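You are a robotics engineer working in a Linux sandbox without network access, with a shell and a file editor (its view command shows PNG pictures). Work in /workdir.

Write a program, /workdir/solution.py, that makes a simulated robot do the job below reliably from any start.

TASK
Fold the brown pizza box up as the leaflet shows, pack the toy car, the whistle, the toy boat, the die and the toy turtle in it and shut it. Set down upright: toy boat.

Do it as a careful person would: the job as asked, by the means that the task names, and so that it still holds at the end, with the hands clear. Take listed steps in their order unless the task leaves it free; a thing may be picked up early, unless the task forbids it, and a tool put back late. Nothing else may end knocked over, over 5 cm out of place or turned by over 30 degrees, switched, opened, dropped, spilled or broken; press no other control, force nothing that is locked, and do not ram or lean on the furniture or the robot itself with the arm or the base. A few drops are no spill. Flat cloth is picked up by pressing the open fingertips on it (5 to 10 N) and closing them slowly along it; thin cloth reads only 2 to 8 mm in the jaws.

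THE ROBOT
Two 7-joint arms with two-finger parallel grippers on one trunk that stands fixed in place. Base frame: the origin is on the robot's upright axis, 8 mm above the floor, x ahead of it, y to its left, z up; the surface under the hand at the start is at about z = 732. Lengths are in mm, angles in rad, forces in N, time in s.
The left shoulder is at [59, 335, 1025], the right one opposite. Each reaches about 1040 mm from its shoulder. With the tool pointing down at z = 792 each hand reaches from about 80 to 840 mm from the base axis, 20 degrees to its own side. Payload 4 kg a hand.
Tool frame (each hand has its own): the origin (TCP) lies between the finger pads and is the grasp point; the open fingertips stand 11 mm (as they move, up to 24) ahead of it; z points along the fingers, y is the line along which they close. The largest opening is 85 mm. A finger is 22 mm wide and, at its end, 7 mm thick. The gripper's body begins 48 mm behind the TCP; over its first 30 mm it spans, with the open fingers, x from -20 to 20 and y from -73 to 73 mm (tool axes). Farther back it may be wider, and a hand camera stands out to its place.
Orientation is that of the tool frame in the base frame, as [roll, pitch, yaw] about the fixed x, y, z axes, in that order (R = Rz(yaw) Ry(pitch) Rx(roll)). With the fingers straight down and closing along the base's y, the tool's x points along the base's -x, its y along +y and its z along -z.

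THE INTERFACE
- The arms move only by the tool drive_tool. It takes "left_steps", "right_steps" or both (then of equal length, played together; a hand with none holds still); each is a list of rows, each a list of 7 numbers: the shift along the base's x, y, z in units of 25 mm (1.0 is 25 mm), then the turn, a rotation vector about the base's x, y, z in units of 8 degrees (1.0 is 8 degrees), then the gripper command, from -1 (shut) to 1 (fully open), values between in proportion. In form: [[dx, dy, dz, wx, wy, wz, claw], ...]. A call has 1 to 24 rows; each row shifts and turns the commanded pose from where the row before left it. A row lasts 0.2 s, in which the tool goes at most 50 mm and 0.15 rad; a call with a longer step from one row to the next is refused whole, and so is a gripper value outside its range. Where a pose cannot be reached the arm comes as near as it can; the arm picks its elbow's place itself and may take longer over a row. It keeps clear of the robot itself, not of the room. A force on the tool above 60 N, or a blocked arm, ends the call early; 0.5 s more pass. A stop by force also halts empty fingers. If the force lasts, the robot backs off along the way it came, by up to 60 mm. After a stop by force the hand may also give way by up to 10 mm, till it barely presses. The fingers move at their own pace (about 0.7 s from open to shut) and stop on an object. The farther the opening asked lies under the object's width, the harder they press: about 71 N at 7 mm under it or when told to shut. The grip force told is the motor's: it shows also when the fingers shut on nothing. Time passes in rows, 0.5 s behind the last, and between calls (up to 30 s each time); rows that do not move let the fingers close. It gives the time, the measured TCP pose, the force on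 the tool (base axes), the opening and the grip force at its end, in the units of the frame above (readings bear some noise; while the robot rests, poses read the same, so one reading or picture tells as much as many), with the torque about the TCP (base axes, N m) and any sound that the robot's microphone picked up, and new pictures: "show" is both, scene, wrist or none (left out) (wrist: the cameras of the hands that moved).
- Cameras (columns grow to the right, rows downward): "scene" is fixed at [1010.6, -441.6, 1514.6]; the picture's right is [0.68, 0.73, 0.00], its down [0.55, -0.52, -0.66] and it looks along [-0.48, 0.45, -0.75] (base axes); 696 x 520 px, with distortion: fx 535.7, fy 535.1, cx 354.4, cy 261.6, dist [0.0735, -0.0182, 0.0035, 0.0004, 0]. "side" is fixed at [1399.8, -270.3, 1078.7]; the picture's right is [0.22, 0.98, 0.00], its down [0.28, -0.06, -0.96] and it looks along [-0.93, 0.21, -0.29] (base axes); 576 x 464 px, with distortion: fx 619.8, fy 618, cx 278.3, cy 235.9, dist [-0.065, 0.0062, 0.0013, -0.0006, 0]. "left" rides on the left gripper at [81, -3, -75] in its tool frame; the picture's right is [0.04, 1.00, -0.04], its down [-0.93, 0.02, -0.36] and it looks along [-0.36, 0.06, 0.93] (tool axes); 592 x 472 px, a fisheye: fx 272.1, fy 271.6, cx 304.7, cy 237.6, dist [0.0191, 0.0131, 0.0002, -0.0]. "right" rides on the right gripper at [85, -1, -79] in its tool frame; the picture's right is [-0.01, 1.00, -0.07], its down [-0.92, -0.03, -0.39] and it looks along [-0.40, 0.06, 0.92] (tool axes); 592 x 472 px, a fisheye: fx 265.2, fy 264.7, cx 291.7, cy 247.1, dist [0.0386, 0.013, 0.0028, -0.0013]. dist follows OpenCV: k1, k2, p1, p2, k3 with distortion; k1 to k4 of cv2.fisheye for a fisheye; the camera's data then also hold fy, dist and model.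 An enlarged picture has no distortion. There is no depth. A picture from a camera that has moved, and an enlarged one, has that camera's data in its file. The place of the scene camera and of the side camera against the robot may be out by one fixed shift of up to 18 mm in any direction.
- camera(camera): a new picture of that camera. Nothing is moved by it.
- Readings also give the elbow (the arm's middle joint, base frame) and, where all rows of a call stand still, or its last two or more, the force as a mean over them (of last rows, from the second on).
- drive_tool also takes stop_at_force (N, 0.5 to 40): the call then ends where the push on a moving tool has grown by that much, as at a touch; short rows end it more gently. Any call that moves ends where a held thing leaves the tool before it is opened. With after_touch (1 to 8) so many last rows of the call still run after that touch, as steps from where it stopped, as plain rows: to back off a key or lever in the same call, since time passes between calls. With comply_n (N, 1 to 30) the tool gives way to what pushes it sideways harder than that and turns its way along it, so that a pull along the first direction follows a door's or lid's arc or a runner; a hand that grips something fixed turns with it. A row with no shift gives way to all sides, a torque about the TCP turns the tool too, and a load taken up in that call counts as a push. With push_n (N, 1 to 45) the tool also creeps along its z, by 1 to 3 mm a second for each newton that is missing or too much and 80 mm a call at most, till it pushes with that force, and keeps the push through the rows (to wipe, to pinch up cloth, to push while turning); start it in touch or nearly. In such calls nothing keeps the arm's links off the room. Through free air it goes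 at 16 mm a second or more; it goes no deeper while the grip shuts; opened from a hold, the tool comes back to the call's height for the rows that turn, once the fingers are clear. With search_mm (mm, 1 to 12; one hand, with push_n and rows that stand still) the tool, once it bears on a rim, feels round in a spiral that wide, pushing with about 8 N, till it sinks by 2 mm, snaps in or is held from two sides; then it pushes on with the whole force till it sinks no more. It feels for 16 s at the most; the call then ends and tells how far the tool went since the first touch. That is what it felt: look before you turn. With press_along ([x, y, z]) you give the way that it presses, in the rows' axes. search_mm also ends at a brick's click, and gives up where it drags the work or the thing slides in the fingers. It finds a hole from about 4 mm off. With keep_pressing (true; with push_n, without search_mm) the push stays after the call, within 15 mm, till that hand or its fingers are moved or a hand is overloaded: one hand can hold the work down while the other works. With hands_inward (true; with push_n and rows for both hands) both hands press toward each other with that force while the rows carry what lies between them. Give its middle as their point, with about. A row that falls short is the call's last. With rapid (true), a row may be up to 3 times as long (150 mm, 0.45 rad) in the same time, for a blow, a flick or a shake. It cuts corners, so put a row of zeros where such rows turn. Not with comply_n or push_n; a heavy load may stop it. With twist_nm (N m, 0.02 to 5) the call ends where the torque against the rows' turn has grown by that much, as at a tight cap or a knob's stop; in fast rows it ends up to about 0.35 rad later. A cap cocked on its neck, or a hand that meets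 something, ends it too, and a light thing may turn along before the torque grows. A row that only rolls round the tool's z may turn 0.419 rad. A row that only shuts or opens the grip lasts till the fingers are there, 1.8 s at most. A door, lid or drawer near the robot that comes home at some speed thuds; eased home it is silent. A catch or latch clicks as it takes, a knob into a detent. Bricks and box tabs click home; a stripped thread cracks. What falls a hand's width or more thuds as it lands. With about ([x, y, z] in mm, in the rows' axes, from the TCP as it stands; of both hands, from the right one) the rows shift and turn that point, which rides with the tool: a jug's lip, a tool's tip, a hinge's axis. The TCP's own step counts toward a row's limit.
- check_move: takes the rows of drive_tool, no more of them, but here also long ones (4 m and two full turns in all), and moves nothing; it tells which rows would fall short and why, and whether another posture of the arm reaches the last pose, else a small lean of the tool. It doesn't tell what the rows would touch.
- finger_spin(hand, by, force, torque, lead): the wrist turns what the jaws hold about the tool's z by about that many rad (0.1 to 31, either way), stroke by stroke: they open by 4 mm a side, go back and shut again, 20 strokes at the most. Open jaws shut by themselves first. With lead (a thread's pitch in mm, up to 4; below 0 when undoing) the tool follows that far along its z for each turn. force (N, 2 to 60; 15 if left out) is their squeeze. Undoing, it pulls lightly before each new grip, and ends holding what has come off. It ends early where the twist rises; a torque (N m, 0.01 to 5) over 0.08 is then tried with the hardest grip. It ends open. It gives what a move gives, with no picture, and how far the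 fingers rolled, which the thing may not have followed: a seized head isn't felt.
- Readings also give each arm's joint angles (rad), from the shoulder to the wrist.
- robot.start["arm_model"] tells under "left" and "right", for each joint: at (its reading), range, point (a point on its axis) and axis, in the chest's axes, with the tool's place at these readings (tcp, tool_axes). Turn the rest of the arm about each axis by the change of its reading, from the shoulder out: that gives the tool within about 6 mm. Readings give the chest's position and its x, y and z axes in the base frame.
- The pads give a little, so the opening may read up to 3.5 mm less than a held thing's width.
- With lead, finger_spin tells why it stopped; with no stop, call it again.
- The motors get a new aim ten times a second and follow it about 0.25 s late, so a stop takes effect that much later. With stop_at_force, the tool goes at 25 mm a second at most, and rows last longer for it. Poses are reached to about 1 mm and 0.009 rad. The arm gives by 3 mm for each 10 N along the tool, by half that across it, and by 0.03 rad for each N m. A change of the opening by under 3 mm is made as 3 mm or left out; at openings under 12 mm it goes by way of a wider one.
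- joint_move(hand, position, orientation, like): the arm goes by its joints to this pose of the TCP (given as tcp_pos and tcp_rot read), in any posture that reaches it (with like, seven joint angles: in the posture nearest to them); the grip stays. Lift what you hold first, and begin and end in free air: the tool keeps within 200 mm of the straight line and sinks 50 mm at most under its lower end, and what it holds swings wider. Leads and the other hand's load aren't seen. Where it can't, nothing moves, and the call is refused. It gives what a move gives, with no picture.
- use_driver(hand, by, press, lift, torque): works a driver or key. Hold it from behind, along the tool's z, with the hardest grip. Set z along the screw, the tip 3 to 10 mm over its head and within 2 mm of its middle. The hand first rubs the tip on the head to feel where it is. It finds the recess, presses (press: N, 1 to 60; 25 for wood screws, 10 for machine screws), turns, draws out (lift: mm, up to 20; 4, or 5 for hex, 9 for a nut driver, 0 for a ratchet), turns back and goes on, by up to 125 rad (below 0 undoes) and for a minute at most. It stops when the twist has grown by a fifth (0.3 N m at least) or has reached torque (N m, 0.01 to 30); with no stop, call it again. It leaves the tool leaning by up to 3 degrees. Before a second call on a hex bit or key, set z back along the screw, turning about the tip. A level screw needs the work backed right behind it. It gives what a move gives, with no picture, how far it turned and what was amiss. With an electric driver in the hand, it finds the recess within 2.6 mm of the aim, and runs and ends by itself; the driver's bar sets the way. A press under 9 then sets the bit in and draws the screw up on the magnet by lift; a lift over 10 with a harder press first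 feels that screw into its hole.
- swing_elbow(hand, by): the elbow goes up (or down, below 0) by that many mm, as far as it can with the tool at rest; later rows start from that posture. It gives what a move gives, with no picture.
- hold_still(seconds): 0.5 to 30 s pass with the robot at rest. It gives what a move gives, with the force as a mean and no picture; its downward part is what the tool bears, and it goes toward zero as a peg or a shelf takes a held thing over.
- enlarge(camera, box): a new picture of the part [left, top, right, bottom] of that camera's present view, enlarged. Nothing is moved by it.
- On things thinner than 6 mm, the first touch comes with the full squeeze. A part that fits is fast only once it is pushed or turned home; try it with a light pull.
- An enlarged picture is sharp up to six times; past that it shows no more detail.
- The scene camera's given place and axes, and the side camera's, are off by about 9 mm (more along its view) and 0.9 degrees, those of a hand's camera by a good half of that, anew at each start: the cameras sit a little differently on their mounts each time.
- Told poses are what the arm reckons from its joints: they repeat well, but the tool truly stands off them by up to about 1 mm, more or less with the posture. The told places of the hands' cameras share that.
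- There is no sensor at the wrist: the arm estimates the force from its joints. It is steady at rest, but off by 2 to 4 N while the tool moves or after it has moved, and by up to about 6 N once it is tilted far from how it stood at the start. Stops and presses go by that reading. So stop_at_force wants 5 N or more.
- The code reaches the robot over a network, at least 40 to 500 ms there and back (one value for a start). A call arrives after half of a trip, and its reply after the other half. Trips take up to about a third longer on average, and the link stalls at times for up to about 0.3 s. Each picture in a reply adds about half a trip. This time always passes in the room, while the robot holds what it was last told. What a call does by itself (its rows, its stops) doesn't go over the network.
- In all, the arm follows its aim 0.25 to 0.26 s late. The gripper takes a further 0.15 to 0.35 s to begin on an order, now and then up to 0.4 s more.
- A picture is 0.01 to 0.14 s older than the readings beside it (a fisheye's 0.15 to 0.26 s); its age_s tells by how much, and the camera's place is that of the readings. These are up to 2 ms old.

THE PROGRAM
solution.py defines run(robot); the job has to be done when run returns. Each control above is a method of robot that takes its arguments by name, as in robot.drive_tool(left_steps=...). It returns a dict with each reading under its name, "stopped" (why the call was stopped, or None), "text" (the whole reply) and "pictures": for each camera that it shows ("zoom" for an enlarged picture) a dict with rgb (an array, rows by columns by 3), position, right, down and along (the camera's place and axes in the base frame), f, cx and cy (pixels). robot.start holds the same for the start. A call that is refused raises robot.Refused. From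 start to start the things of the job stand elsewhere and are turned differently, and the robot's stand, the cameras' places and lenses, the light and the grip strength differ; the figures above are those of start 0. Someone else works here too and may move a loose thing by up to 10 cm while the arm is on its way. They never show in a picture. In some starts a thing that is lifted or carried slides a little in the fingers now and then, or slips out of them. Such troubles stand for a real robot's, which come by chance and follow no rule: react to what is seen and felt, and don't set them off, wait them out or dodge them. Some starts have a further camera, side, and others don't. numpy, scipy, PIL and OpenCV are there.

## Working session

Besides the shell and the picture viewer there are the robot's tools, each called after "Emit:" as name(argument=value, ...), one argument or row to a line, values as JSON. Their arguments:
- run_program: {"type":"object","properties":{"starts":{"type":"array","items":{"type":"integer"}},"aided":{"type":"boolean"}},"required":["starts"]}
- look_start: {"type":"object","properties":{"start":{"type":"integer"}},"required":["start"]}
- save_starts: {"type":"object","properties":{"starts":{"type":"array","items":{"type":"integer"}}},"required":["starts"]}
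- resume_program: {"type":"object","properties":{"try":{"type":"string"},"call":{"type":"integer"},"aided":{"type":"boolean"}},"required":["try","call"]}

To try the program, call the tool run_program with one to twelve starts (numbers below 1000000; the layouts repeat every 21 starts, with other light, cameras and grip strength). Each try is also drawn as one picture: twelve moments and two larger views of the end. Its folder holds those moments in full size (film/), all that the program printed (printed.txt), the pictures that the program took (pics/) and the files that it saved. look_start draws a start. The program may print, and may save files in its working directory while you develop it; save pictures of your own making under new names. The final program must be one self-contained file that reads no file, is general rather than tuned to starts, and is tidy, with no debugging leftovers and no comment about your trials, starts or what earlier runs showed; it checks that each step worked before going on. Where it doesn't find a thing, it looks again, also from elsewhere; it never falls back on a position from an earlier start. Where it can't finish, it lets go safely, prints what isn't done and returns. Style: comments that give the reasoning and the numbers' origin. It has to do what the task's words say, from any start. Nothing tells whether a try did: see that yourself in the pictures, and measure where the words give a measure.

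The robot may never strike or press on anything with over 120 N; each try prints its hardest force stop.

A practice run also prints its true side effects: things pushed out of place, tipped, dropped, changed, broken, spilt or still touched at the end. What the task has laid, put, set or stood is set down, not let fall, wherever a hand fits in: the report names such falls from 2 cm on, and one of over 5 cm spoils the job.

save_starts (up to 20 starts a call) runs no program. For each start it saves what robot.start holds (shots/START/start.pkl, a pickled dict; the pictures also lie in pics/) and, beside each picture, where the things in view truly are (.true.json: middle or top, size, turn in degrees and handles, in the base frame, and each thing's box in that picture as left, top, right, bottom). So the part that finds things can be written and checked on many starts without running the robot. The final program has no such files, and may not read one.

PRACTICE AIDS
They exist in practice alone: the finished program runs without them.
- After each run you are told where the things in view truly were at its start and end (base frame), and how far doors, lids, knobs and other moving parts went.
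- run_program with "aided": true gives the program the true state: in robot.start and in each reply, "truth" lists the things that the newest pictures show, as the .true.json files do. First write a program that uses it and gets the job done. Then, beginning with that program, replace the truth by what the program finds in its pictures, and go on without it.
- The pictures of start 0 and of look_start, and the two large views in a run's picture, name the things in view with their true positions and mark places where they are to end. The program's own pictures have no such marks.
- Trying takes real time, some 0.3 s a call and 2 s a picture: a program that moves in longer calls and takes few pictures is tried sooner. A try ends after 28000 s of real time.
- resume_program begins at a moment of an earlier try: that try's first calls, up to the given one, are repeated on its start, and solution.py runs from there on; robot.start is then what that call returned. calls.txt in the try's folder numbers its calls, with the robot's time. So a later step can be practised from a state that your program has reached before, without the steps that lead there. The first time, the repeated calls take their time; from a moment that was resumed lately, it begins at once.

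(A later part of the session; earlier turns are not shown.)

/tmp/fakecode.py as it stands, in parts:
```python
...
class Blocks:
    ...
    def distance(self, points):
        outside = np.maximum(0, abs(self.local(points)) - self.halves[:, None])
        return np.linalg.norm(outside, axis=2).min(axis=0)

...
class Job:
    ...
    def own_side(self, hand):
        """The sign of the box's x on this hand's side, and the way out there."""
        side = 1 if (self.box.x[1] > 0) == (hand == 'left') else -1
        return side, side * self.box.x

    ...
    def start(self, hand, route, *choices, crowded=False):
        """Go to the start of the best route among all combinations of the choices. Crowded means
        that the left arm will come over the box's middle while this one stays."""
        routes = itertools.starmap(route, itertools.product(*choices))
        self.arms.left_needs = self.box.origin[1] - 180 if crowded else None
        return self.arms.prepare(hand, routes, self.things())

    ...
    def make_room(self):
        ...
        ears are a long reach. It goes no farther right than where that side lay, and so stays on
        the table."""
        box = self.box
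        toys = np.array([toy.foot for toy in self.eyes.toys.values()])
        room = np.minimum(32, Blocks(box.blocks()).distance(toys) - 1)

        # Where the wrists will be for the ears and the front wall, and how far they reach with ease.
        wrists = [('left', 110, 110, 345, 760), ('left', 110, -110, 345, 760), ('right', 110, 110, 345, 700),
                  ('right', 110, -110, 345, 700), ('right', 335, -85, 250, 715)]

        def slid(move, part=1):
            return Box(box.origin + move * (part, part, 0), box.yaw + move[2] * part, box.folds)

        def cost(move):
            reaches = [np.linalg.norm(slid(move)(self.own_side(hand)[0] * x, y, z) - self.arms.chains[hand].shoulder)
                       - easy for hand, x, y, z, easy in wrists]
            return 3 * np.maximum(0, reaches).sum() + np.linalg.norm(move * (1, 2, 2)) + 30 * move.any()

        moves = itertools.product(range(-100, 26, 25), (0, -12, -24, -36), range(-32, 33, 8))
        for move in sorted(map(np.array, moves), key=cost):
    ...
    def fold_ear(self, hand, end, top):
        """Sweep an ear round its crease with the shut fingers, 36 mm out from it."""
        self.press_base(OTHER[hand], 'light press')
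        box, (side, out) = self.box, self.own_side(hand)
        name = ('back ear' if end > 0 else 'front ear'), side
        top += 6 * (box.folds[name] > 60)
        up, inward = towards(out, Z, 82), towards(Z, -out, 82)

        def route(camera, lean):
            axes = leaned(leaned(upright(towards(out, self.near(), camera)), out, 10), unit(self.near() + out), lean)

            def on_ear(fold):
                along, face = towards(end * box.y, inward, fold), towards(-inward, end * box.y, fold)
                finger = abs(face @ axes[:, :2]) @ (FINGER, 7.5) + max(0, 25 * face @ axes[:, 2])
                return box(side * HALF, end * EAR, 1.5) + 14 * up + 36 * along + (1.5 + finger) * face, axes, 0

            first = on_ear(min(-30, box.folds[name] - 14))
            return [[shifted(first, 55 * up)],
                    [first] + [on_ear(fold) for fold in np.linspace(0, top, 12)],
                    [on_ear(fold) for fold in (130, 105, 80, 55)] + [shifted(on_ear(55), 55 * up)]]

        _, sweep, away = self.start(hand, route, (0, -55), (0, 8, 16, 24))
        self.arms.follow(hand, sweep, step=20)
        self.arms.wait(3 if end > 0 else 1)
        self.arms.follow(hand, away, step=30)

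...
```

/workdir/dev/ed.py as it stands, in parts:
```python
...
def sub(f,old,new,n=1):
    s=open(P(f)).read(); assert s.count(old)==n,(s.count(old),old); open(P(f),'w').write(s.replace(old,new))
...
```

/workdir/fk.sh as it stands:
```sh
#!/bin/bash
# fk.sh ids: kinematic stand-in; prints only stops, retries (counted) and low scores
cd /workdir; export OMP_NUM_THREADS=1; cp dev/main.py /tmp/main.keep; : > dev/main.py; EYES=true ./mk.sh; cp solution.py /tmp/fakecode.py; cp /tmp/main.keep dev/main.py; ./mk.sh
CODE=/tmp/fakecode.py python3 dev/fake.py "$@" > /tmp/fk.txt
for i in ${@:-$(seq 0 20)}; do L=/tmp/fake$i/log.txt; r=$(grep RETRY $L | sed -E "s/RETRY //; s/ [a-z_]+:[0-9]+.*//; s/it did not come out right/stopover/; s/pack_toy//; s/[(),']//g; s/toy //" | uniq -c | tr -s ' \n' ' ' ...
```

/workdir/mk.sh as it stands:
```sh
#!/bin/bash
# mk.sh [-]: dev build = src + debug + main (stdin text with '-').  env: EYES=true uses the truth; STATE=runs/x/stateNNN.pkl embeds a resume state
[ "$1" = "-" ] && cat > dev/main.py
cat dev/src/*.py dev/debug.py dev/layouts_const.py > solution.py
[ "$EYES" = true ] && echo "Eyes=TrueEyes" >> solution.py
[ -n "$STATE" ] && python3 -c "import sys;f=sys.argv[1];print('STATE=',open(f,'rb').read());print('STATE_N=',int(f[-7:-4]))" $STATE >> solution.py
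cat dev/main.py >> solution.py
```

```bash
cd /workdir; sed -n 680,1010p dev/src/e_job.py
```

```text
        beside, under, up, onto, grip, twist, away = self.start(hand, route, (35, 25), (60, 45), (-1, 1))
        for way, step in ((beside[1:], 40), (under, 10), (up, 15), (onto + grip, 12)):
            arms.follow(hand, way, step)
        self.pinch(hand, 1, 6, 'a wing')
        arms.follow(hand, twist, step=15)
        arms.follow(hand, away, step=20)
        self.settle(OTHER[hand])

    def pinch_wing(self, hand):
        """Raise the lid on one finger and squeeze the half folded wing nearly flat on it with the
        other. Only a wing that then rests square goes inside the side when the lid shuts."""
        self.stand_box()
        self.hold_front(OTHER[hand])
        box, (side, out) = self.box, self.own_side(hand)

        def route(last_lean, camera):
            def fork(rise, fold):
                (c, s), (rise_c, rise_s) = cos_sin(fold), cos_sin(rise)
                behind = box(side * (WING - 24), HALF + 2 + 190 * rise_c, (WALL + LID) * rise_s - 36)
                span = out * (24 + 25 * c + 1.5 * s) + box.y * (1.5 * c - 25 * s - 2)
                way = side * unit(np.cross(Z, span))
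                axes = leaned(upright(camera * way), way, np.interp(fold, (50, 158), (rise / 6 - 3, last_lean)))
                return behind + span / 2 + FINGER * camera * axes[:, 0], axes, np.linalg.norm(span)

            up = [fork(rise, 50) for rise in np.linspace(min(40, box.folds['back'] - 4), 90, 8)]
            up = [shifted(up[0], 50 * out + 40 * Z), shifted(up[0], 40 * out)] + up
            squeeze = [fork(90, fold) for fold in np.linspace(60, 158, 9)]
            return [up, squeeze, [opened(pose, pose[2] + 4) for pose in (up + squeeze)[::-1]]]

        up, squeeze, away = self.start(hand, route, (35, 25), (1, -1))
        self.arms.follow(hand, up[1:], step=15)
        self.arms.follow(hand, squeeze, step=5)
        self.arms.grip(hand, 8.3)   # the wing is then at 162 degrees, and comes to rest at 95
        self.arms.wait(5)
        self.arms.follow(hand, away, step=20)
        self.settle(OTHER[hand])

    def square_wing(self, hand):
        self.fold(('wing', self.own_side(hand)[0]), 94, 88, self.pinch_wing, hand)

    def fold_lid(self):
        self.fold('flap', 62, 48, self.fold_flap, 'left')
        for hand in HANDS:
            self.fold(('wing', self.own_side(hand)[0]), 58, 44, self.twist_wing, hand)
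            self.square_wing(hand)
        self.let_go('left')

    # --- Packing ------------------------------------------------------------------------

    def grasps(self, hand, toy):
        """Routes that take a toy, each with how awkward it is, the least first. The hand leans
        about the line it closes along, so the pads stay flat on the toy. Where that does not bring
        it within reach, the toy is taken askew, by its ends, or with a little lean to the side. A
        hold with which it cannot be set down in the box counts as 40 degrees more of lean."""
        home = unit((self.arms.chains[hand].shoulder - toy.foot) * (1, 1, 0))
        things = self.things(toy.name)
        # Unless the pads lie on the middle of the whistle's round barrel, they squeeze it out.
        middle = toy.foot - 9 * (toy.name == 'whistle') * turn(Z, toy.yaw)[:, 0]
        choices = itertools.product((0, 10, -10, 20, -20, 28, -28, 36, -36, 44, -44), (0, 20, -20),
                                    (1, 0), (0, 7, 14), (0, 1), (1, -1))
        for cost, lean, skew, across, sideways, indirect, camera in sorted(
                (abs(c[0]) + abs(c[1]) + 55 * (toy.size[c[2]] > toy.size[1]) + 3 * c[3] + 40 * c[4], *c)
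                for c in choices):
            closing = turn(Z, toy.yaw + skew)[:, across]
            closing = closing * np.sign(closing @ home)
            along = np.cross(Z, closing)
            axes = leaned(leaned(upright(camera * along), along, lean), closing, sideways)
            width, foot = toy.size[across], (middle if across else toy.foot) + 9 * axes[:, 2] * (1, 1, 0)
            # The fingers' lowest corner stays 1.5 mm up, as the turtle is widest near the table.
            astride, grip = ((foot + Z * (1.5 + abs(axes[2, :2]) @ (FINGER, opening / 2 + 4)), axes, opening)
                             for opening in (width + 18 + abs(skew) / 3, width))
            above = shifted(astride, 35 * Z - 35 * axes[:, 2])
            if self.arms.fits(hand, [above, astride], things) and (
                    indirect or any(self.settings(hand, toy.gripped(axes), grip, self.places))):
                yield cost, [[above], [shifted(astride, -18 * axes[:, 2]), astride], [grip],
                             [shifted(grip, 12 * Z), opened(above, width)]]

    def places(self, toy):
        """Free places for a toy in the box, as (foot, turn from how it stands now). Long toys go
        in the corners and the die between them. The corners lie 12 mm inside the wings and the
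        back wall, and 15 mm behind the flap, which is bent inwards as it goes in."""
        box = self.box
        others = [(box.local(other.foot)[:2], other.half_extent(box.yaw))
                  for other in self.eyes.toys.values() if other.name != toy.name]
        spins = [wrapped(box.yaw + quarter - toy.yaw) for quarter in (0, 90, 180, 270)]
        cells = ([(0, 0), (0, 1), (0, -1), (1, 0), (-1, 0), (0.5, 0), (-0.5, 0)] if toy.name == 'die'
                 else list(itertools.product((1, -1), (1, -1))))
        for reach, spin in itertools.product(((64, 61), (54, 61), (64, 53), (44, 61)), sorted(spins, key=abs)):
            half = toy.half_extent(box.yaw - spin)
            for cell in cells:
                place = vec(0, 7) + cell * (reach - half)
                if all((abs(place - at) - half - extent).max() > 5 for at, extent in others):
                    yield box(*place, CARD), spin

    def stopovers(self, toy):
        """Free places near the box, where a toy can be taken more upright. The table surely
        reaches from the box to the toy and to the leaflet."""
        others = Blocks(self.box.blocks() + [other.block() for other in self.eyes.toys.values()])
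        for end, part in itertools.product((toy.foot, self.eyes.leaflet_foot), np.arange(0.3, 0.9, 0.05)):
            foot = self.box.origin + part * (end - self.box.origin)
            if others.distance(foot + np.outer((10, 60, 110), Z)).min() > 55:
                yield from ((foot, spin) for spin in (0, 45, -45))

    def settings(self, hand, toy, grip, places):
        """Routes that set a held toy down at these places, as level as it stood on the table."""
        things = self.things(toy.name)
        for foot, spin in places(toy):
            about = turn(Z, spin)
            there = foot + 0.5 * Z + about @ (grip[0] - toy.foot), about @ grip[1], grip[2]
            free = opened(there, grip[2] + 9)
            if self.arms.fits(hand, [shifted(free, 62 * Z), free], things):
                yield [[shifted(there, 62 * Z)], [shifted(there, 12 * Z)], [there], [free, shifted(free, 62 * Z)]]

    def uncovering(self, name):
        """A yaw of the box at which its lid is out of a toy's way. One that does not show may lie under it."""
        if name not in self.eyes.toys:
            return 140 if self.place.yaw == 90 else 90
        for yaw in (90, 140, 45):
            x, y, _ = Box(self.place.origin, yaw).local(self.eyes.toys[name].foot)
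            if y < HALF or abs(x) > WING + 33:
                break
        return yaw

    def take_toy(self, name):
        """Pick a toy up, with a last look from right above it. Gives the hand, and the toy as it stood."""
        arms = self.arms
        self.find_toy(name)
        for _ in range(3):
            toy = self.eyes.toys[name]
            hand = min(HANDS[::-1], key=lambda either: next(self.grasps(either, toy), [np.inf])[0])
            self.park(OTHER[hand], 120 * (self.box.local(toy.foot)[1] > HALF))   # the lid makes a hand lean far out
            log('   plan grasp', name[-4:], hand, next(self.grasps(hand, toy), [np.inf])[0], 'score 20 cpu 0')  #DEV
            routes = (legs for _, legs in self.grasps(hand, toy))
            _, down, grip, up = arms.prepare(hand, routes, self.things(name), touching=False)
            if self.eyes.find_toys([name]):
                raise Failed(f'the {name} is gone')
            if toy.shift_to(self.eyes.toys[name]) < 5:
                break
        if arms.follow(hand, down, step=15, stop_at_force=12):
            raise Failed(f'a finger has met something beside the {name}')
        self.pinch(hand, 8, 58, 'the ' + name, grip[0])
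        del self.eyes.toys[name]
        self.holds[hand] = name, (arms.tip(hand), arms.pose(hand)[1], arms.opening(hand))
        arms.follow(hand, up, step=20, carrying=True)
        return hand, toy.gripped(arms.pose(hand)[1])

    def pack_toy(self, name):
        self.stand_box(self.uncovering(name))
        arms, (hand, toy) = self.arms, self.take_toy(name)
        grip = self.holds[hand][1]

        def carry(places):
            return arms.prepare(hand, self.settings(hand, toy, grip, places), self.things(),
                                touching=False, carrying=True)

        try:
            _, low, there, away = self.approach(carry, self.places)
        except NoWay:
            _, low, there, away = carry(self.stopovers)
        if arms.opening(hand) < 4:
            raise Failed(f'the {name} has slipped out')
        arms.follow(hand, low, step=20, carrying=True)
        arms.follow(hand, there, step=4, carrying=True)
        del self.holds[hand]
        arms.grip(hand, away[0][2])
        arms.follow(hand, away[1:], step=20)
        about = there[0][1] @ grip[1].T
        self.eyes.toys[name] = Toy(name, there[0][0] - about @ (grip[0] - toy.foot),
                                   toy.yaw + heading(about[:, 0]))

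    def lies_right(self, toy):
        """Whether a toy is in the box, clear of where wings and flap go in, and the boat upright:
        its funnel is 24 mm up, and half that when it lies on its side. One that lies too near
        the walls for any finger is left for the lid to push aside."""
        reach = abs(self.box.local(toy.foot)[:2] - (0, 7)) + toy.half_extent(self.box.yaw)
        log('   packed', toy.name, reach)  #DEV
        placed = (reach < (74, 72)).all() or (
            self.box.over_base(toy.foot) and not any(any(self.grasps(hand, toy)) for hand in HANDS))
        return placed and (toy.name != 'toy boat' or self.eyes.funnel()[2] > 18)

    def unpacked(self, names):
        self.eyes.look()
        missing = self.missing(names)
        return [name for name in names if name in missing or not self.lies_right(self.eyes.toys[name])]

    def pack(self, name):
        self.repeat(lambda: not self.unpacked([name]), self.pack_toy, name)

    def check_packing(self):
        """Setting one toy down may have nudged another."""
        self.stand_box()
        self.look_down()
        for name in self.unpacked(TOYS):
            self.pack(name)

    # --- Shutting -----------------------------------------------------------------------

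    def back_up(self, hand):
        """Stand the open fingers behind the back wall: the push on the flap would slide the box."""
        box = self.box

        def route(lean, camera):
            axes = leaned(upright(camera * box.y), box.y, lean)
            down = (self.own_side(hand)[0] * 110, 170, 110), (0, 150, 70), (0, 112, 20)
            return [[(box(*tip), axes, 70) for tip in down], [(box(0, 93, 20), axes, 70)]]

        down, against = self.start(hand, route, (15, 22), (1, -1))
        self.arms.follow(hand, down[1:])
        self.arms.follow(hand, against, step=6)

    def tuck_lid(self):
        """Swing the lid over and tuck its flap in.

        The left hand holds the front wall by its end till the right one has the lid between a
        finger on its top and a finger on the flap: under one finger alone, the box shoots off.
        The flap rests some 20 degrees open and would land on the front wall, so that second
        finger bends it inwards while it goes in. Fingers draw back as they open, so they open
        only when the flap is well in, and no farther than frees it.
        """
        arms, hand = self.arms, 'right'
        if self.box.folds['back'] > 70:
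            return self.press_lid()
        for either in HANDS if self.again else ():
            self.square_wing(either)
        self.let_go('left')
        self.stand_box()
        self.park(hand)
        self.hold_front('left', 52, (40, 34))
        self.eyes.look()
        box, (side, out) = self.box, self.own_side(hand)

        def on_lid(x, slope, reach, above=1.5):
            c, s = cos_sin(slope)
            return box(side * x, HALF - reach * c + above * s, 1.5 + WALL + reach * s + above * c)

        def route(lean, camera):
            def spanning(slope, span):
                axes = coming_from(towards(np.cross(unit(span), box.x), out, 20), camera * out)
                return on_lid(10, slope, 92) + span / 2 - FINGER * camera * axes[:, 0], axes, np.linalg.norm(span)

            def astride(slope, flap, opening=None):
                c, s = cos_sin(flap)
                span = on_lid(0, slope, LID + 20 * c + 1.5 * s, 1.5 * c - 20 * s) - on_lid(0, slope, 92)
                return spanning(slope, unit(span) * opening if opening else span)

            def pressing(slope, opening):
                """The second finger stays 5 mm above the front wall."""
                rise = (box(0, 0, 50) - on_lid(0, slope, 92))[2]
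                return spanning(slope, rise * Z - opening * box.y)

            pusher = leaned(upright(camera * out), out, lean)
            up = [(box(side * 70, HALF + 135 * c + 9, 1.5 + 135 * s - 20 * c), pusher, 0)
                  for c, s in map(cos_sin, np.linspace(28, 90, 7))]
            over = [(on_lid(70, slope, 92, 10), pusher, 0) for slope in np.linspace(80, 25, 7)]
            return [[shifted(up[0], 50 * out + 40 * Z), shifted(up[0], 40 * out)] + up + over[:3],
                    over[3:] + [astride(30, 0, 1), astride(30, 0, 84), astride(30, 60, 84), astride(30, 74)],
                    [astride(slope, 74) for slope in (24, 18)],
                    [astride(18, flap) for flap in (80, 90, 100, 114)],
                    [astride(slope, 114) for slope in (15, 12, 10)] + [pressing(5, 58)],
                    [pressing(slope, 68) for slope in (3, 0, -1.5)]]

        def catches(way, step):
            """A lid that goes freely takes under 6 N."""
            return arms.follow(hand, way, step, stop_at_force=15)

        up, over, lower, *tuck = self.start(hand, route, (45, 35), (-1, 1), crowded=True)
        arms.follow(hand, up[1:], step=15)
        box.folds.update(back=90, lid=72)
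        if not catches(over, 7):
            self.let_go('left')
            if not catches(lower, 6):
                self.back_up('left')
                self.pressed_home = not any(catches(way, 3) for way in tuck)
                arms.shift('left', 20 * box.y, step=10)
                arms.shift('left', 70 * Z + 30 * box.y)
            self.park('left')
        self.leave_lid()

    def press_lid(self):
        """Press a lid home that stands ajar."""
        self.hover('right', self.box(0, -40, 100), [self.own_side('right')[1]])
        self.arms.shift('right', -59 * Z, 5, stop_at_force=15)
        self.pressed_home = self.box.local(self.arms.tip('right'))[2] < 48
        self.leave_lid()

    def leave_lid(self):
        """Only friction holds the lid against its crease, so that is given time to relax. The hand
        then slides off sideways: it would be caught by a lid that springs up under it."""
        if self.pressed_home:
            self.arms.wait(30)
        self.arms.shift('right', 10 * Z, step=2)
        self.arms.shift('right', 10 * Z + 170 * self.own_side('right')[1], step=15)
        self.park('right')

    def is_shut(self):
        """A lid whose flap has missed its way springs open, and shows the toys. Its last few
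        degrees are better felt than seen."""
        if not self.box.folds['lid']:
            return False
        self.box.folds.update(back=50, lid=46)
        if len(self.eyes.find_toys(TOYS)) > 2:
            self.box.folds.update(back=87, lid=94, flap=85)
        self.eyes.look({'lid': self.box.folds['lid']})
        return self.pressed_home and self.box.folds['back'] + self.box.folds['lid'] > 174

    def shut(self):
        self.repeat(self.is_shut, self.tuck_lid)


def run(robot):
    job = Job(robot)
    steps = [('finding the box and the toys', job.find_work),
             ('folding the sides up', job.fold_sides),
             ('folding the ears in', job.fold_ears),
             ('locking the front wall', job.fold_front),
             ('folding back wall, flap and wings', job.fold_lid),
             *((f'packing the {name}', job.pack, name) for name in TOYS),
             ('checking what is packed', job.check_packing),
             ('shutting the lid', job.shut)]
    for number, (_, step, *how) in enumerate(steps):
        if number < FIRST: continue  #DEV
        try:
            step(*how)
        except job.troubles as trouble:
            print(f'Stopped, as {trouble}. Not done:', '; '.join(what for what, *_ in steps[number:]))
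            with contextlib.suppress(*job.troubles):
                job.clear_hands()
            return
```

```bash
cd /workdir; ./fk.sh 11; grep -n -B12 -A8 RETRY /tmp/fake11/log.txt | cut -c1-220 | head -60
```

```text
11: 1 fold_ear left -1 155 the left hand has no clear way | 
60-   plan hover<stand_aside left score 20 rank 1 rows 2 swing 0 cpu 0.0
61-  [51] press_base<fold_ear r [-45.   0.  70.] err [0. 0. 0.] F [ 0.  0. 30.] oF [ 0.  0. 30.] g 0 [-0.1  0.9 -0.2  1.3 -0.3  1.1 -1.2]
62-   plan press_base<fold_ear right score 20 rank 1 rows 1 swing 0 cpu 0.0
63-  [52] press_base<fold_ear r [-45.   0.  12.] err [0. 0. 0.] F [ 0.  0. 30.] oF [ 0.  0. 30.] g 0 [-0.1  1.  -0.2  1.3 -0.4  1.  -1.1]
64-  [53] press_base<fold_ear r [-44.6   2.   -2. ] err [0. 0. 0.] F [ 0.  0. 30.] oF [ 0.  0. 30.] g 0 [-0.1  1.  -0.2  1.3 -0.4  0.9 -1.1]
65-  [54] fold_ear<fold_ears l [121.6 101.8  65.5] err [-0.  0.  0.] F [ 0.  0. 30.] oF [ 0.  0. 30.] g 0 [ 0.6  0.8 -0.1  1.5 -0.1  0.7 -2.5]
66-   plan fold_ear<fold_ears left score 20 rank 1 rows 3 swing 0 cpu 0.0
67-  [55] fold_ear<fold_ears l [57.1 49.4 19.1] err [-0.  0.  0.] F [ 0.  0. 30.] oF [ 0.  0. 30.] g 0 [ 0.7  1.  -0.1  1.2 -0.1  0.9 -2.4]
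68-  [57] fold_ear<fold_ears l [ 69.8 110.1  72.8] err [-0.  0.  0.] F [ 0.  0. 30.] oF [ 0.  0. 30.] g 0 [ 0.7  0.8 -0.1  1.3 -0.1  0.8 -2.5]
69-   plan FAILED fold_ear<fold_ears left the left hand has no clear way
70-       why 4 work leaf7=2@1 far=9@18 /19 travel  /8 arm leaf7=2@9 elb=20@25 /27
71-       why 5 work leaf7=-3@1 /19 travel leaf7=18@7 /8 arm leaf7=-3@9 j7=19@0 /27
72:RETRY fold_ear ('left', -1, 155) the left hand has no clear way fold_ear:1473
73-  [58] draw_back<clear_hands l [ 82.  110.1 141.8] err [-0.  0.  0.] F [ 0.  0. 30.] oF [ 0.  0. 30.] g 0 [ 0.7  0.7 -0.1  1.3 -0.1  1.  -2.5]
74-  [59] let_go<clear_hands r [-45.   0.  12.] err [0. 0. 0.] F [ 0.  0. 30.] oF [ 0.  0. 30.] g 0 [-0.1  1.  -0.2  1.3 -0.4  1.  -1.1]
75-  [60] draw_back<let_go r [-74.6  -0.   75.4] err [0. 0. 0.] F [ 0.  0. 30.] oF [ 0.  0. 30.] g 0 [-0.2  0.9 -0.2  1.3 -0.3  1.1 -1.1]
76-  [61] hover<park l [393.9 121.8 320. ] err [0. 0. 0.] F [ 0.  0. 30.] oF [ 0.  0. 30.] g 0 [ 0.3  0.1 -0.   1.6  0.   1.4 -2. ]
77-   plan hover<park left score 20 rank 1 rows 9 swing 0 cpu 0.0
78-  [62] hover<park r [-291.4  216.3  250. ] err [0. 0. 0.] F [ 0.  0. 30.] oF [ 0.  0. 30.] g 0 [-0.3  0.3  0.1  1.6 -0.   1.2 -1.1]
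79-   plan hover<park right score 20 rank 1 rows 9 swing 0 cpu 0.0
80-  [63] hover<stand_aside r [-165.   40.  130.] err [0. 0. 0.] F [ 0.  0. 30.] oF [ 0.  0. 30.] g 0 [-0.   0.7 -0.   1.4  0.   1.1 -1.3]
```

```bash
cd /workdir/dev; cat ed.py; python3 - <<'E'
from ed import *
sub('e',"self.start(hand, route, (0, -55), (0, 8, 16, 24))","self.start(hand, route, (0, -55, 55, -90), (0, 8, 16, 24))",1)
E
cd ..; ./fk.sh 11; grep -n "plan fold_ear\|plan room\|plan fold_side" /tmp/fake11/log.txt | cut -c1-200; grep -n -i leaflet /tmp/fake11/log.txt | head -3; sed -n 1,80p dev/fake.py
```

```text
"""tiny helper: sub(file, old, new); func(file, name, newtext) replaces a def (any indent)"""
import re
def P(f): return f if f.startswith('/') else '/workdir/dev/'+({'a':'src/a_head.py','b':'src/b_box.py','c':'src/c_arms.py','d':'src/d_eyes.py','e':'src/e_job.py'}.get(f,f))
def sub(f,old,new,n=1):
    s=open(P(f)).read(); assert s.count(old)==n,(s.count(old),old); open(P(f),'w').write(s.replace(old,new))
def func(f,name,new):
    s=open(P(f)).read(); m=list(re.finditer(r'^( *)def '+name+r'\(.*\n(?:(?:\1 .*)?\n)*',s,re.M)); assert len(m)==1,(name,len(m)); m=m[0]
    tail=len(m.group(0))-len(m.group(0).rstrip('\n'))
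    open(P(f),'w').write(s[:m.start()]+(new.strip('\n')+'\n'*tail if new.strip() else '')+s[m.end():])

24:   plan fold_side<fold_sides right score 20 rank 1 rows 3 swing 0 cpu 0.0
31:   plan room [0 0 8] score 20 cpu 0
50:   plan fold_side<fold_sides left score 13 rank 1 rows 2 swing 0 cpu 0.1
66:   plan fold_ear<fold_ears left score 20 rank 1 rows 3 swing 0 cpu 0.0
70:   plan fold_ear<fold_ears left score 7 rank 3 rows 40 swing 0 cpu 0.1
82:   plan fold_ear<fold_ears right score 20 rank 1 rows 3 swing 0 cpu 0.0
86:   plan fold_ear<fold_ears right score 20 rank 1 rows 6 swing 0 cpu 0.0
"""kinematic stand-in: python3 dev/fake.py [-v] starts...  runs solution.py without physics"""
import sys,pickle,runpy,os,traceback,copy,numpy as np
from scipy.spatial.transform import Rotation as Rot
sys.path.insert(0,'/workdir/dev')
import lib3
CODE=open(os.environ.get('CODE','/workdir/solution.py')).read()
class Fake:
    class Refused(Exception): pass
    def __init__(s,i):
        import json
        s.start=pickle.load(open(f'/workdir/shots/{i}/start.pkl','rb')); T={}
        for j,c in [(j,c) for j in ((i+21)%42,i) for c in ('scene','side','left','right')]:
            f=f'/workdir/shots/{j}/pics/000_{c}.true.json'
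            if os.path.exists(f): T.update({t['name']:t for t in json.load(open(f))['things']})
        T.setdefault('box leaflet',dict(name='box leaflet',centre=[600,165,870],yaw=0))
        s.start['truth']=list(T.values()); s.d=dict(s.start); s.calls=0; s.held=0
        s.ch={h:lib3.Chain(s.start['arm_model'][h],s.d['chest position'],s.d['chest axes']) for h in lib3.HANDS}
    def reply(s,t,text=''):
        s.calls+=1; s.d.update(clock=s.d['clock']+t+0.3,text=text,stopped=None); return dict(s.d)
    def drive_tool(s,left_steps=None,right_steps=None,**kw):
        text=''
        for h,rows in (('left',left_steps),('right',right_steps)):
            if not rows: continue
            n=len(rows); assert n<=24
            p=np.array(s.d[h+'_tcp_pos']); R=lib3.rpy(s.d[h+'_tcp_rot']); q=np.array(s.d[h+'_joint angles'])
            for r in np.array(rows):
                assert np.linalg.norm(r[:3])<=2.0001 and np.linalg.norm(r[3:6])*np.radians(8)<=0.1501,r
                p=p+25*r[:3]; R=Rot.from_rotvec(r[3:6]*np.radians(8)).as_matrix()@R
                q,m=s.ch[h].step(q,p,R)
                if m<0: text='out of reach'
            s.d.update({h+'_tcp_pos':p.tolist(),h+'_tcp_rot':Rot.from_matrix(R).as_euler('xyz').tolist(),h+'_joint angles':q.tolist(),h+'_opening':(r[6]+1)*42.5 or s.held})
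            if r[6]>-1: s.held=0
        for h in lib3.HANDS: s.d[h+'_contact_force']=[0,0,30]
        r=s.reply(0.2*n+0.5,text)
        if kw.get('stop_at_force',99)<10: r['stopped']='force'
        return r
    def joint_move(s,hand,position,orientation,like):
        s.d.update({hand+'_joint angles':like,hand+'_tcp_pos':position,hand+'_tcp_rot':orientation}); return s.reply(0.7)
    def hold_still(s,seconds): return s.reply(seconds)
    def camera(s,camera): return s.reply(0)
    def enlarge(s,camera,box): return s.reply(0)
def one(i):
    os.makedirs(f'/tmp/fake{i}',exist_ok=True); os.chdir(f'/tmp/fake{i}'); open('log.txt','w').close(); r=Fake(i%100); err='ok'
    try:
        ns={'print':lambda *a:open('log.txt','a').write('why STOPPED\n')}; exec(compile(CODE,'solution.py','exec'),ns); ns['SEED']=i*(i>99)
        def pinch(self,hand,lo,hi,what,pose=None):
            w=pose and pose[2]; self.arms.follow(hand,[pose],carrying=True) if pose else self.arms.grip(hand,0)
            self.arms.clicks+=2
            if hi>30: self.arms.reading[hand+'_opening']=r.held=w
        ns['Job'].pinch=pinch; ns['run'](r)
    except Exception as e:
        tb=traceback.extract_tb(e.__traceback__); err=repr(e)+' '+' > '.join(f'{f.name}:{f.lineno}' for f in tb[3:] if f.name not in('prepare','start','play'))
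    L=[l.strip() for l in open('log.txt') if ' plan' in l]; err+=''.join(['\n    '+l.strip() for l in open('log.txt') if l.strip().startswith(('RETRY','why'))][:3])
    import re
    low=[' '.join(l.split()[1:5]).replace(' score','') for l in L if 'FAILED' in l or float(re.search(r'score (\S+)',l).group(1))<9]
    cpu=sum(float(l.split()[-1]) for l in L if 'cpu' in l)
    return f"{i} {r.d['clock']:.0f}s {r.calls} calls cpu {cpu:.0f} {err} | {'; '.join(low)}"+('\n'+'\n'.join(L) if '-v' in sys.argv else '')
if __name__=='__main__':
    from multiprocessing import Pool
    S=[int(a) for a in sys.argv[1:] if a[0]!='-'] or range(21)
    with Pool(2) as p:
        for t in p.imap(one,S): print(t,flush=True)
```

```bash
cd /workdir/dev; python3 - <<'E'
from ed import *
sub('e','''                       - easy for hand, x, y, z, easy in wrists]
            return 3 * np.maximum(0, reaches).sum() + np.linalg.norm(move * (1, 2, 2)) + 30 * move.any()''',
'''                       - easy for hand, x, y, z, easy in wrists]
            tight = 48 - self.arms.leaflet.distance(np.array([slid(move)(*camera) for camera in cameras]))
            return 3 * np.maximum(0, [*reaches, *tight]).sum() + np.linalg.norm(move * (1, 2, 2)) + 30 * move.any()''')
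sub('e','''                  ('right', 110, -110, 345, 700), ('right', 335, -85, 250, 715)]
''','''                  ('right', 110, -110, 345, 700), ('right', 335, -85, 250, 715)]
        # Where the left camera will be for the ears; its middle is best 48 or more from the leaflet.
        cameras = [(self.own_side('left')[0] * 217, y, 108) for y in (105, -105)]
''')
E
cd ..; ./fk.sh; grep "plan room" /tmp/fake{0..20}/log.txt | sed 's/score.*//; s/.tmp.fake//; s/.log.txt: *plan room//' | tr '\n' ' '; grep -n "plan fold_ear" /tmp/fake11/log.txt | cut -c1-200
```

```text
0 [0 0 0]  1 [0 0 0]  2 [0 0 0]  3 [0 0 0]  4 [0 0 0]  5 [0 0 0]  6 [0 0 0]  7 [-25   0   0]  8 [-25 -12   0]  9 [0 0 0]  10 [-50   0  -8]  11 [-25 -24   0]  12 [-25   0 -24]  13 [0 0 0]  14 [  0 -12  32]  15 [0 0 0]  16 [0 0 0]  17 [0 0 0]  18 [0 0 0]  19 [0 0 8]  20 [-50 -12  -8]  66:   plan fold_ear<fold_ears left score 20 rank 1 rows 3 swing 0 cpu 0.0
70:   plan fold_ear<fold_ears left score 20 rank 1 rows 8 swing 0 cpu 0.1
82:   plan fold_ear<fold_ears right score 20 rank 1 rows 3 swing 0 cpu 0.0
86:   plan fold_ear<fold_ears right score 20 rank 1 rows 6 swing 0 cpu 0.0
```

```bash
cd /workdir; : > dev/main.py; ./mk.sh; python3 -c "import solution"; rm -rf __pycache__
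```

```text
(no output)
```

Emit:
run_program(
  starts=[1997,2006,2013,2017,2020,2022,2023,2024,2025,2026,2028,2029],
)

```text
start 1997: the program ran to its end; ended at 937 s after 602 calls; force stops 0; side effects: none; picture: runs/063_start1997/film.png
truly, at the start (base frame, mm): brown pizza box middle [552.0, -69.0, 739.0], turned 99.0 degrees; toy car middle [439.0, 135.0, 748.0], turned -165.0 degrees; brown pizza box inside top [550.0, -70.0, 740.0], turned 99.0 degrees; whistle middle [284.0, 96.0, 747.0], turned 132.0 degrees; toy boat middle [618.0, 138.0, 752.0], turned 17.0 degrees; die middle [347.0, 74.0, 750.0], turned -146.0 degrees; toy turtle middle [690.0, 159.0, 747.0], turned -110.0 degrees; box leaflet middle [551.0, 313.0, 870.0], turned 7.0 degrees; brown pizza box left back ear middle [468.0, -186.0, 739.0], turned to 0.0 degrees (shut 90.0, open 0.0); brown pizza box left side middle [568.0, -170.0, 739.0], turned to -0.0 degrees (shut 90.0, open 0.0); brown pizza box back wall middle [451.0, -85.0, 739.0], turned to -0.0 degrees (shut 90.0, open 0.0); brown pizza box left lid wing middle [367.0, -193.0, 739.0], turned to 0.0 degrees (shut 90.0, open 0.0); brown pizza box left front ear middle [671.0, -154.0, 739.0], turned to -0.0 degrees (shut 90.0, open 0.0); brown pizza box lid middle [355.0, -101.0, 739.0], turned to 0.0 degrees (shut 90.0, open 0.0); brown pizza box front wall middle [653.0, -53.0, 739.0], turned to -0.0 degrees (shut 90.0, open 0.0); brown pizza box wall top middle [677.0, -50.0, 739.0], turned to 0.0 degrees (shut 90.0, open 0.0)
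truly, at the end (base frame, mm): brown pizza box middle [591.0, -83.0, 739.0], turned 91.0 degrees; toy car middle [551.0, -44.0, 751.0], turned -179.0 degrees; brown pizza box inside top [589.0, -83.0, 740.0], turned 91.0 degrees; whistle middle [618.0, -40.0, 750.0], turned -179.0 degrees; toy boat middle [549.0, -128.0, 755.0], turned 0.0 degrees; die middle [583.0, -82.0, 753.0], turned 91.0 degrees; toy turtle middle [624.0, -121.0, 750.0], turned -180.0 degrees; box leaflet middle [551.0, 313.0, 870.0], turned 7.0 degrees; brown pizza box left back ear middle [513.0, -142.0, 759.0], turned to 89.3 degrees (shut 90.0, open 0.0); brown pizza box left side middle [592.0, -164.0, 759.0], turned to 89.6 degrees (shut 90.0, open 0.0); brown pizza box left lid wing middle [587.0, -158.0, 761.0], turned to 95.0 degrees (shut 90.0, open 0.0); folded orange t-shirt middle [380.0, 539.0, 768.0], turned 96.0 degrees; brown pizza box back wall middle [508.0, -84.0, 759.0], turned to 87.1 degrees (shut 90.0, open 0.0); folded orange t-shirt middle [371.0, 534.0, 747.0], turned 94.0 degrees; brown pizza box lid middle [584.0, -83.0, 777.0], turned to 95.2 degrees (shut 90.0, open 0.0); brown pizza box left front ear middle [670.0, -137.0, 759.0], turned to 89.5 degrees (shut 90.0, open 0.0)
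truly, parts that move: brown pizza box left back ear turns from 90 (shut) to 0 (open) degrees: 0 at the start, -14.9 to 158.4 on the way, 89.3 at the end; brown pizza box left side turns from 90 (shut) to 0 (open) degrees: -0 at the start, -0 to 141.4 on the way, 89.6 at the end; brown pizza box back wall turns from 90 (shut) to 0 (open) degrees: -0 at the start, -1.6 to 90.6 on the way, 87.1 at the end; brown pizza box left lid wing turns from 90 (shut) to 0 (open) degrees: 0 at the start, -0.1 to 159.9 on the way, 95 at the end; brown pizza box left front ear turns from 90 (shut) to 0 (open) degrees: -0 at the start, -15 to 152.4 on the way, 89.5 at the end; brown pizza box lid turns from 90 (shut) to 0 (open) degrees: 0 at the start, -0.1 to 95.2 on the way, 95.2 at the end; brown pizza box front wall turns from 90 (shut) to 0 (open) degrees: -0 at the start, -0 to 90.6 on the way, 89.4 at the end; brown pizza box wall top turns from 90 (shut) to 0 (open) degrees: 0 at the start, 0 to 83.5 on the way, 80.7 at the end

start 2006: the program ran to its end; ended at 899 s after 572 calls; force stops 0; side effects: none; picture: runs/063_start2006/film.png
truly, at the start (base frame, mm): brown pizza box middle [601.0, -168.0, 740.0], turned 94.0 degrees; toy car middle [314.0, -14.0, 749.0], turned 123.0 degrees; brown pizza box inside top [600.0, -168.0, 741.0], turned 94.0 degrees; whistle middle [515.0, 1.0, 747.0], turned 0.0 degrees; toy boat middle [792.0, -68.0, 752.0], turned -107.0 degrees; die middle [827.0, -126.0, 750.0], turned -22.0 degrees; toy turtle middle [367.0, 9.0, 747.0], turned 174.0 degrees; box leaflet middle [622.0, 125.0, 871.0], turned -7.0 degrees; brown pizza box left back ear middle [507.0, -276.0, 740.0], turned to 0.0 degrees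 (shut 90.0, open 0.0); brown pizza box left lid wing middle [406.0, -273.0, 740.0], turned to 0.0 degrees (shut 90.0, open 0.0); brown pizza box back wall middle [499.0, -175.0, 740.0], turned to -0.0 degrees (shut 90.0, open 0.0); brown pizza box lid middle [403.0, -181.0, 740.0], turned to 0.0 degrees (shut 90.0, open 0.0); brown pizza box left side middle [608.0, -270.0, 740.0], turned to 0.0 degrees (shut 90.0, open 0.0); brown pizza box lid flap middle [310.0, -187.0, 740.0], turned to 0.0 degrees (shut 90.0, open 0.0); brown pizza box right back ear middle [494.0, -73.0, 740.0], turned to 0.0 degrees (shut 90.0, open 0.0); brown pizza box right lid wing middle [394.0, -89.0, 740.0], turned to 0.0 degrees (shut 90.0, open 0.0)
truly, at the end (base frame, mm): brown pizza box middle [569.0, -202.0, 740.0], turned 90.0 degrees; toy car middle [525.0, -242.0, 752.0], turned 180.0 degrees; brown pizza box inside top [567.0, -202.0, 741.0], turned 90.0 degrees; whistle middle [610.0, -164.0, 750.0], turned -90.0 degrees; toy boat middle [528.0, -160.0, 755.0], turned -180.0 degrees; die middle [562.0, -203.0, 753.0], turned -90.0 degrees; toy turtle middle [601.0, -241.0, 750.0], turned -177.0 degrees; box leaflet middle [622.0, 125.0, 871.0], turned -7.0 degrees; brown pizza box left back ear middle [490.0, -260.0, 760.0], turned to 89.3 degrees (shut 90.0, open 0.0); brown pizza box left side middle [568.0, -284.0, 760.0], turned to 89.4 degrees (shut 90.0, open 0.0); brown pizza box left lid wing middle [563.0, -278.0, 763.0], turned to 93.6 degrees (shut 90.0, open 0.0); folded orange t-shirt middle [512.0, 380.0, 769.0], turned 84.0 degrees; folded orange t-shirt middle [502.0, 377.0, 748.0], turned 82.0 degrees; brown pizza box back wall middle [486.0, -202.0,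 760.0], turned to 87.1 degrees (shut 90.0, open 0.0); brown pizza box lid middle [561.0, -202.0, 778.0], turned to 94.5 degrees (shut 90.0, open 0.0); brown pizza box left front ear middle [647.0, -258.0, 760.0], turned to 89.5 degrees (shut 90.0, open 0.0)
truly, parts that move: brown pizza box left back ear turns from 90 (shut) to 0 (open) degrees: 0 at the start, -27.1 to 160.9 on the way, 89.3 at the end; brown pizza box left lid wing turns from 90 (shut) to 0 (open) degrees: 0 at the start, 0 to 160.6 on the way, 93.6 at the end; brown pizza box back wall turns from 90 (shut) to 0 (open) degrees: -0 at the start, -1.6 to 90 on the way, 87.1 at the end; brown pizza box lid turns from 90 (shut) to 0 (open) degrees: 0 at the start, -0.9 to 94.5 on the way, 94.5 at the end; brown pizza box left side turns from 90 (shut) to 0 (open) degrees: 0 at the start, 0 to 145.7 on the way, 89.4 at the end; brown pizza box lid flap turns from 90 (shut) to 0 (open) degrees: 0 at the start, -0.8 to 124.8 on the way, 85 at the end; brown pizza box right back ear turns from 90 (shut) to 0 (open) degrees: 0 at the start, -22.8 to 155.6 on the way, 89.4 at the end; brown pizza box right lid wing turns from 90 (shut) to 0 (open) degrees: 0 at the start, 0 to 162.9 on the way, 95.7 at the end

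start 2013: the program ran to its end; ended at 1165 s after 598 calls; force stops 0; side effects: none; picture: runs/063_start2013/film.png
truly, at the start (base frame, mm): brown pizza box middle [523.0, 6.0, 734.0], turned -93.0 degrees; toy car middle [821.0, 164.0, 743.0], turned -3.0 degrees; brown pizza box inside top [525.0, 6.0, 735.0], turned -93.0 degrees; whistle middle [348.0, 135.0, 741.0], turned 8.0 degrees; toy boat middle [302.0, -48.0, 746.0], turned 120.0 degrees; die middle [601.0, 184.0, 743.0], turned 164.0 degrees; toy turtle middle [459.0, 157.0, 742.0], turned -30.0 degrees; brown pizza box right side middle [517.0, -96.0, 734.0], turned to 0.0 degrees (shut 90.0, open 0.0); box leaflet middle [532.0, 315.0, 865.0], turned 5.0 degrees; brown pizza box right back ear middle [619.0, -102.0, 734.0], turned to 0.0 degrees (shut 90.0, open 0.0); brown pizza box right front ear middle [414.0, -89.0, 734.0], turned to -0.0 degrees (shut 90.0, open 0.0); brown pizza box back wall middle [626.0, 0.0, 734.0], turned to -0.0 degrees (shut 90.0, open 0.0); brown pizza box front wall middle [421.0, 12.0, 734.0], turned to -0.0 degrees (shut 90.0, open 0.0); brown pizza box right lid wing middle [719.0, -99.0, 734.0], turned to 0.0 degrees (shut 90.0, open 0.0); brown pizza box wall top middle [398.0, 14.0, 734.0], turned to 0.0 degrees (shut 90.0, open 0.0); brown pizza box inner wall middle [374.0, 15.0, 734.0], turned to 0.0 degrees (shut 90.0, open 0.0)
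truly, at the end (base frame, mm): brown pizza box middle [578.0, -19.0, 734.0], turned 90.0 degrees; toy car middle [532.0, 19.0, 746.0], turned 0.0 degrees; brown pizza box inside top [576.0, -19.0, 735.0], turned 90.0 degrees; whistle middle [608.0, 22.0, 744.0], turned -1.0 degrees; toy boat middle [536.0, -62.0, 749.0], turned 0.0 degrees; die middle [570.0, -20.0, 746.0], turned 179.0 degrees; toy turtle middle [611.0, -56.0, 745.0], turned 1.0 degrees; box leaflet middle [532.0, 315.0, 865.0], turned 5.0 degrees; folded orange t-shirt middle [370.0, 540.0, 763.0], turned 97.0 degrees; brown pizza box left back ear middle [499.0, -76.0, 754.0], turned to 89.3 degrees (shut 90.0, open 0.0); brown pizza box left side middle [577.0, -100.0, 754.0], turned to 89.8 degrees (shut 90.0, open 0.0); brown pizza box left lid wing middle [573.0, -95.0, 757.0], turned to 92.3 degrees (shut 90.0, open 0.0); folded orange t-shirt middle [361.0, 535.0, 742.0], turned 94.0 degrees; brown pizza box back wall middle [495.0, -18.0, 754.0], turned to 87.0 degrees (shut 90.0, open 0.0); brown pizza box lid middle [571.0, -19.0, 773.0], turned to 94.5 degrees (shut 90.0, open 0.0); brown pizza box left front ear middle [656.0, -75.0, 754.0], turned to 89.5 degrees (shut 90.0, open 0.0)
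truly, parts that move: brown pizza box right side turns from 90 (shut) to 0 (open) degrees: 0 at the start, 0 to 146.4 on the way, 88.7 at the end; brown pizza box right back ear turns from 90 (shut) to 0 (open) degrees: 0 at the start, -27.9 to 157.9 on the way, 89.5 at the end; brown pizza box right front ear turns from 90 (shut) to 0 (open) degrees: -0 at the start, -27.9 to 153.1 on the way, 89.5 at the end; brown pizza box back wall turns from 90 (shut) to 0 (open) degrees: -0 at the start, -1.4 to 90.5 on the way, 87 at the end; brown pizza box front wall turns from 90 (shut) to 0 (open) degrees: -0 at the start, -0 to 90.7 on the way, 89.3 at the end; brown pizza box right lid wing turns from 90 (shut) to 0 (open) degrees: 0 at the start, 0 to 155.4 on the way, 90.2 at the end; brown pizza box wall top turns from 90 (shut) to 0 (open) degrees: 0 at the start, 0 to 92.4 on the way, 81.6 at the end; brown pizza box inner wall turns from 90 (shut) to 0 (open) degrees: 0 at the start, 0 to 109 on the way, 97.3 at the end

start 2017: the program ran to its end; ended at 951 s after 525 calls; force stops 0; side effects: none; picture: runs/063_start2017/film.png
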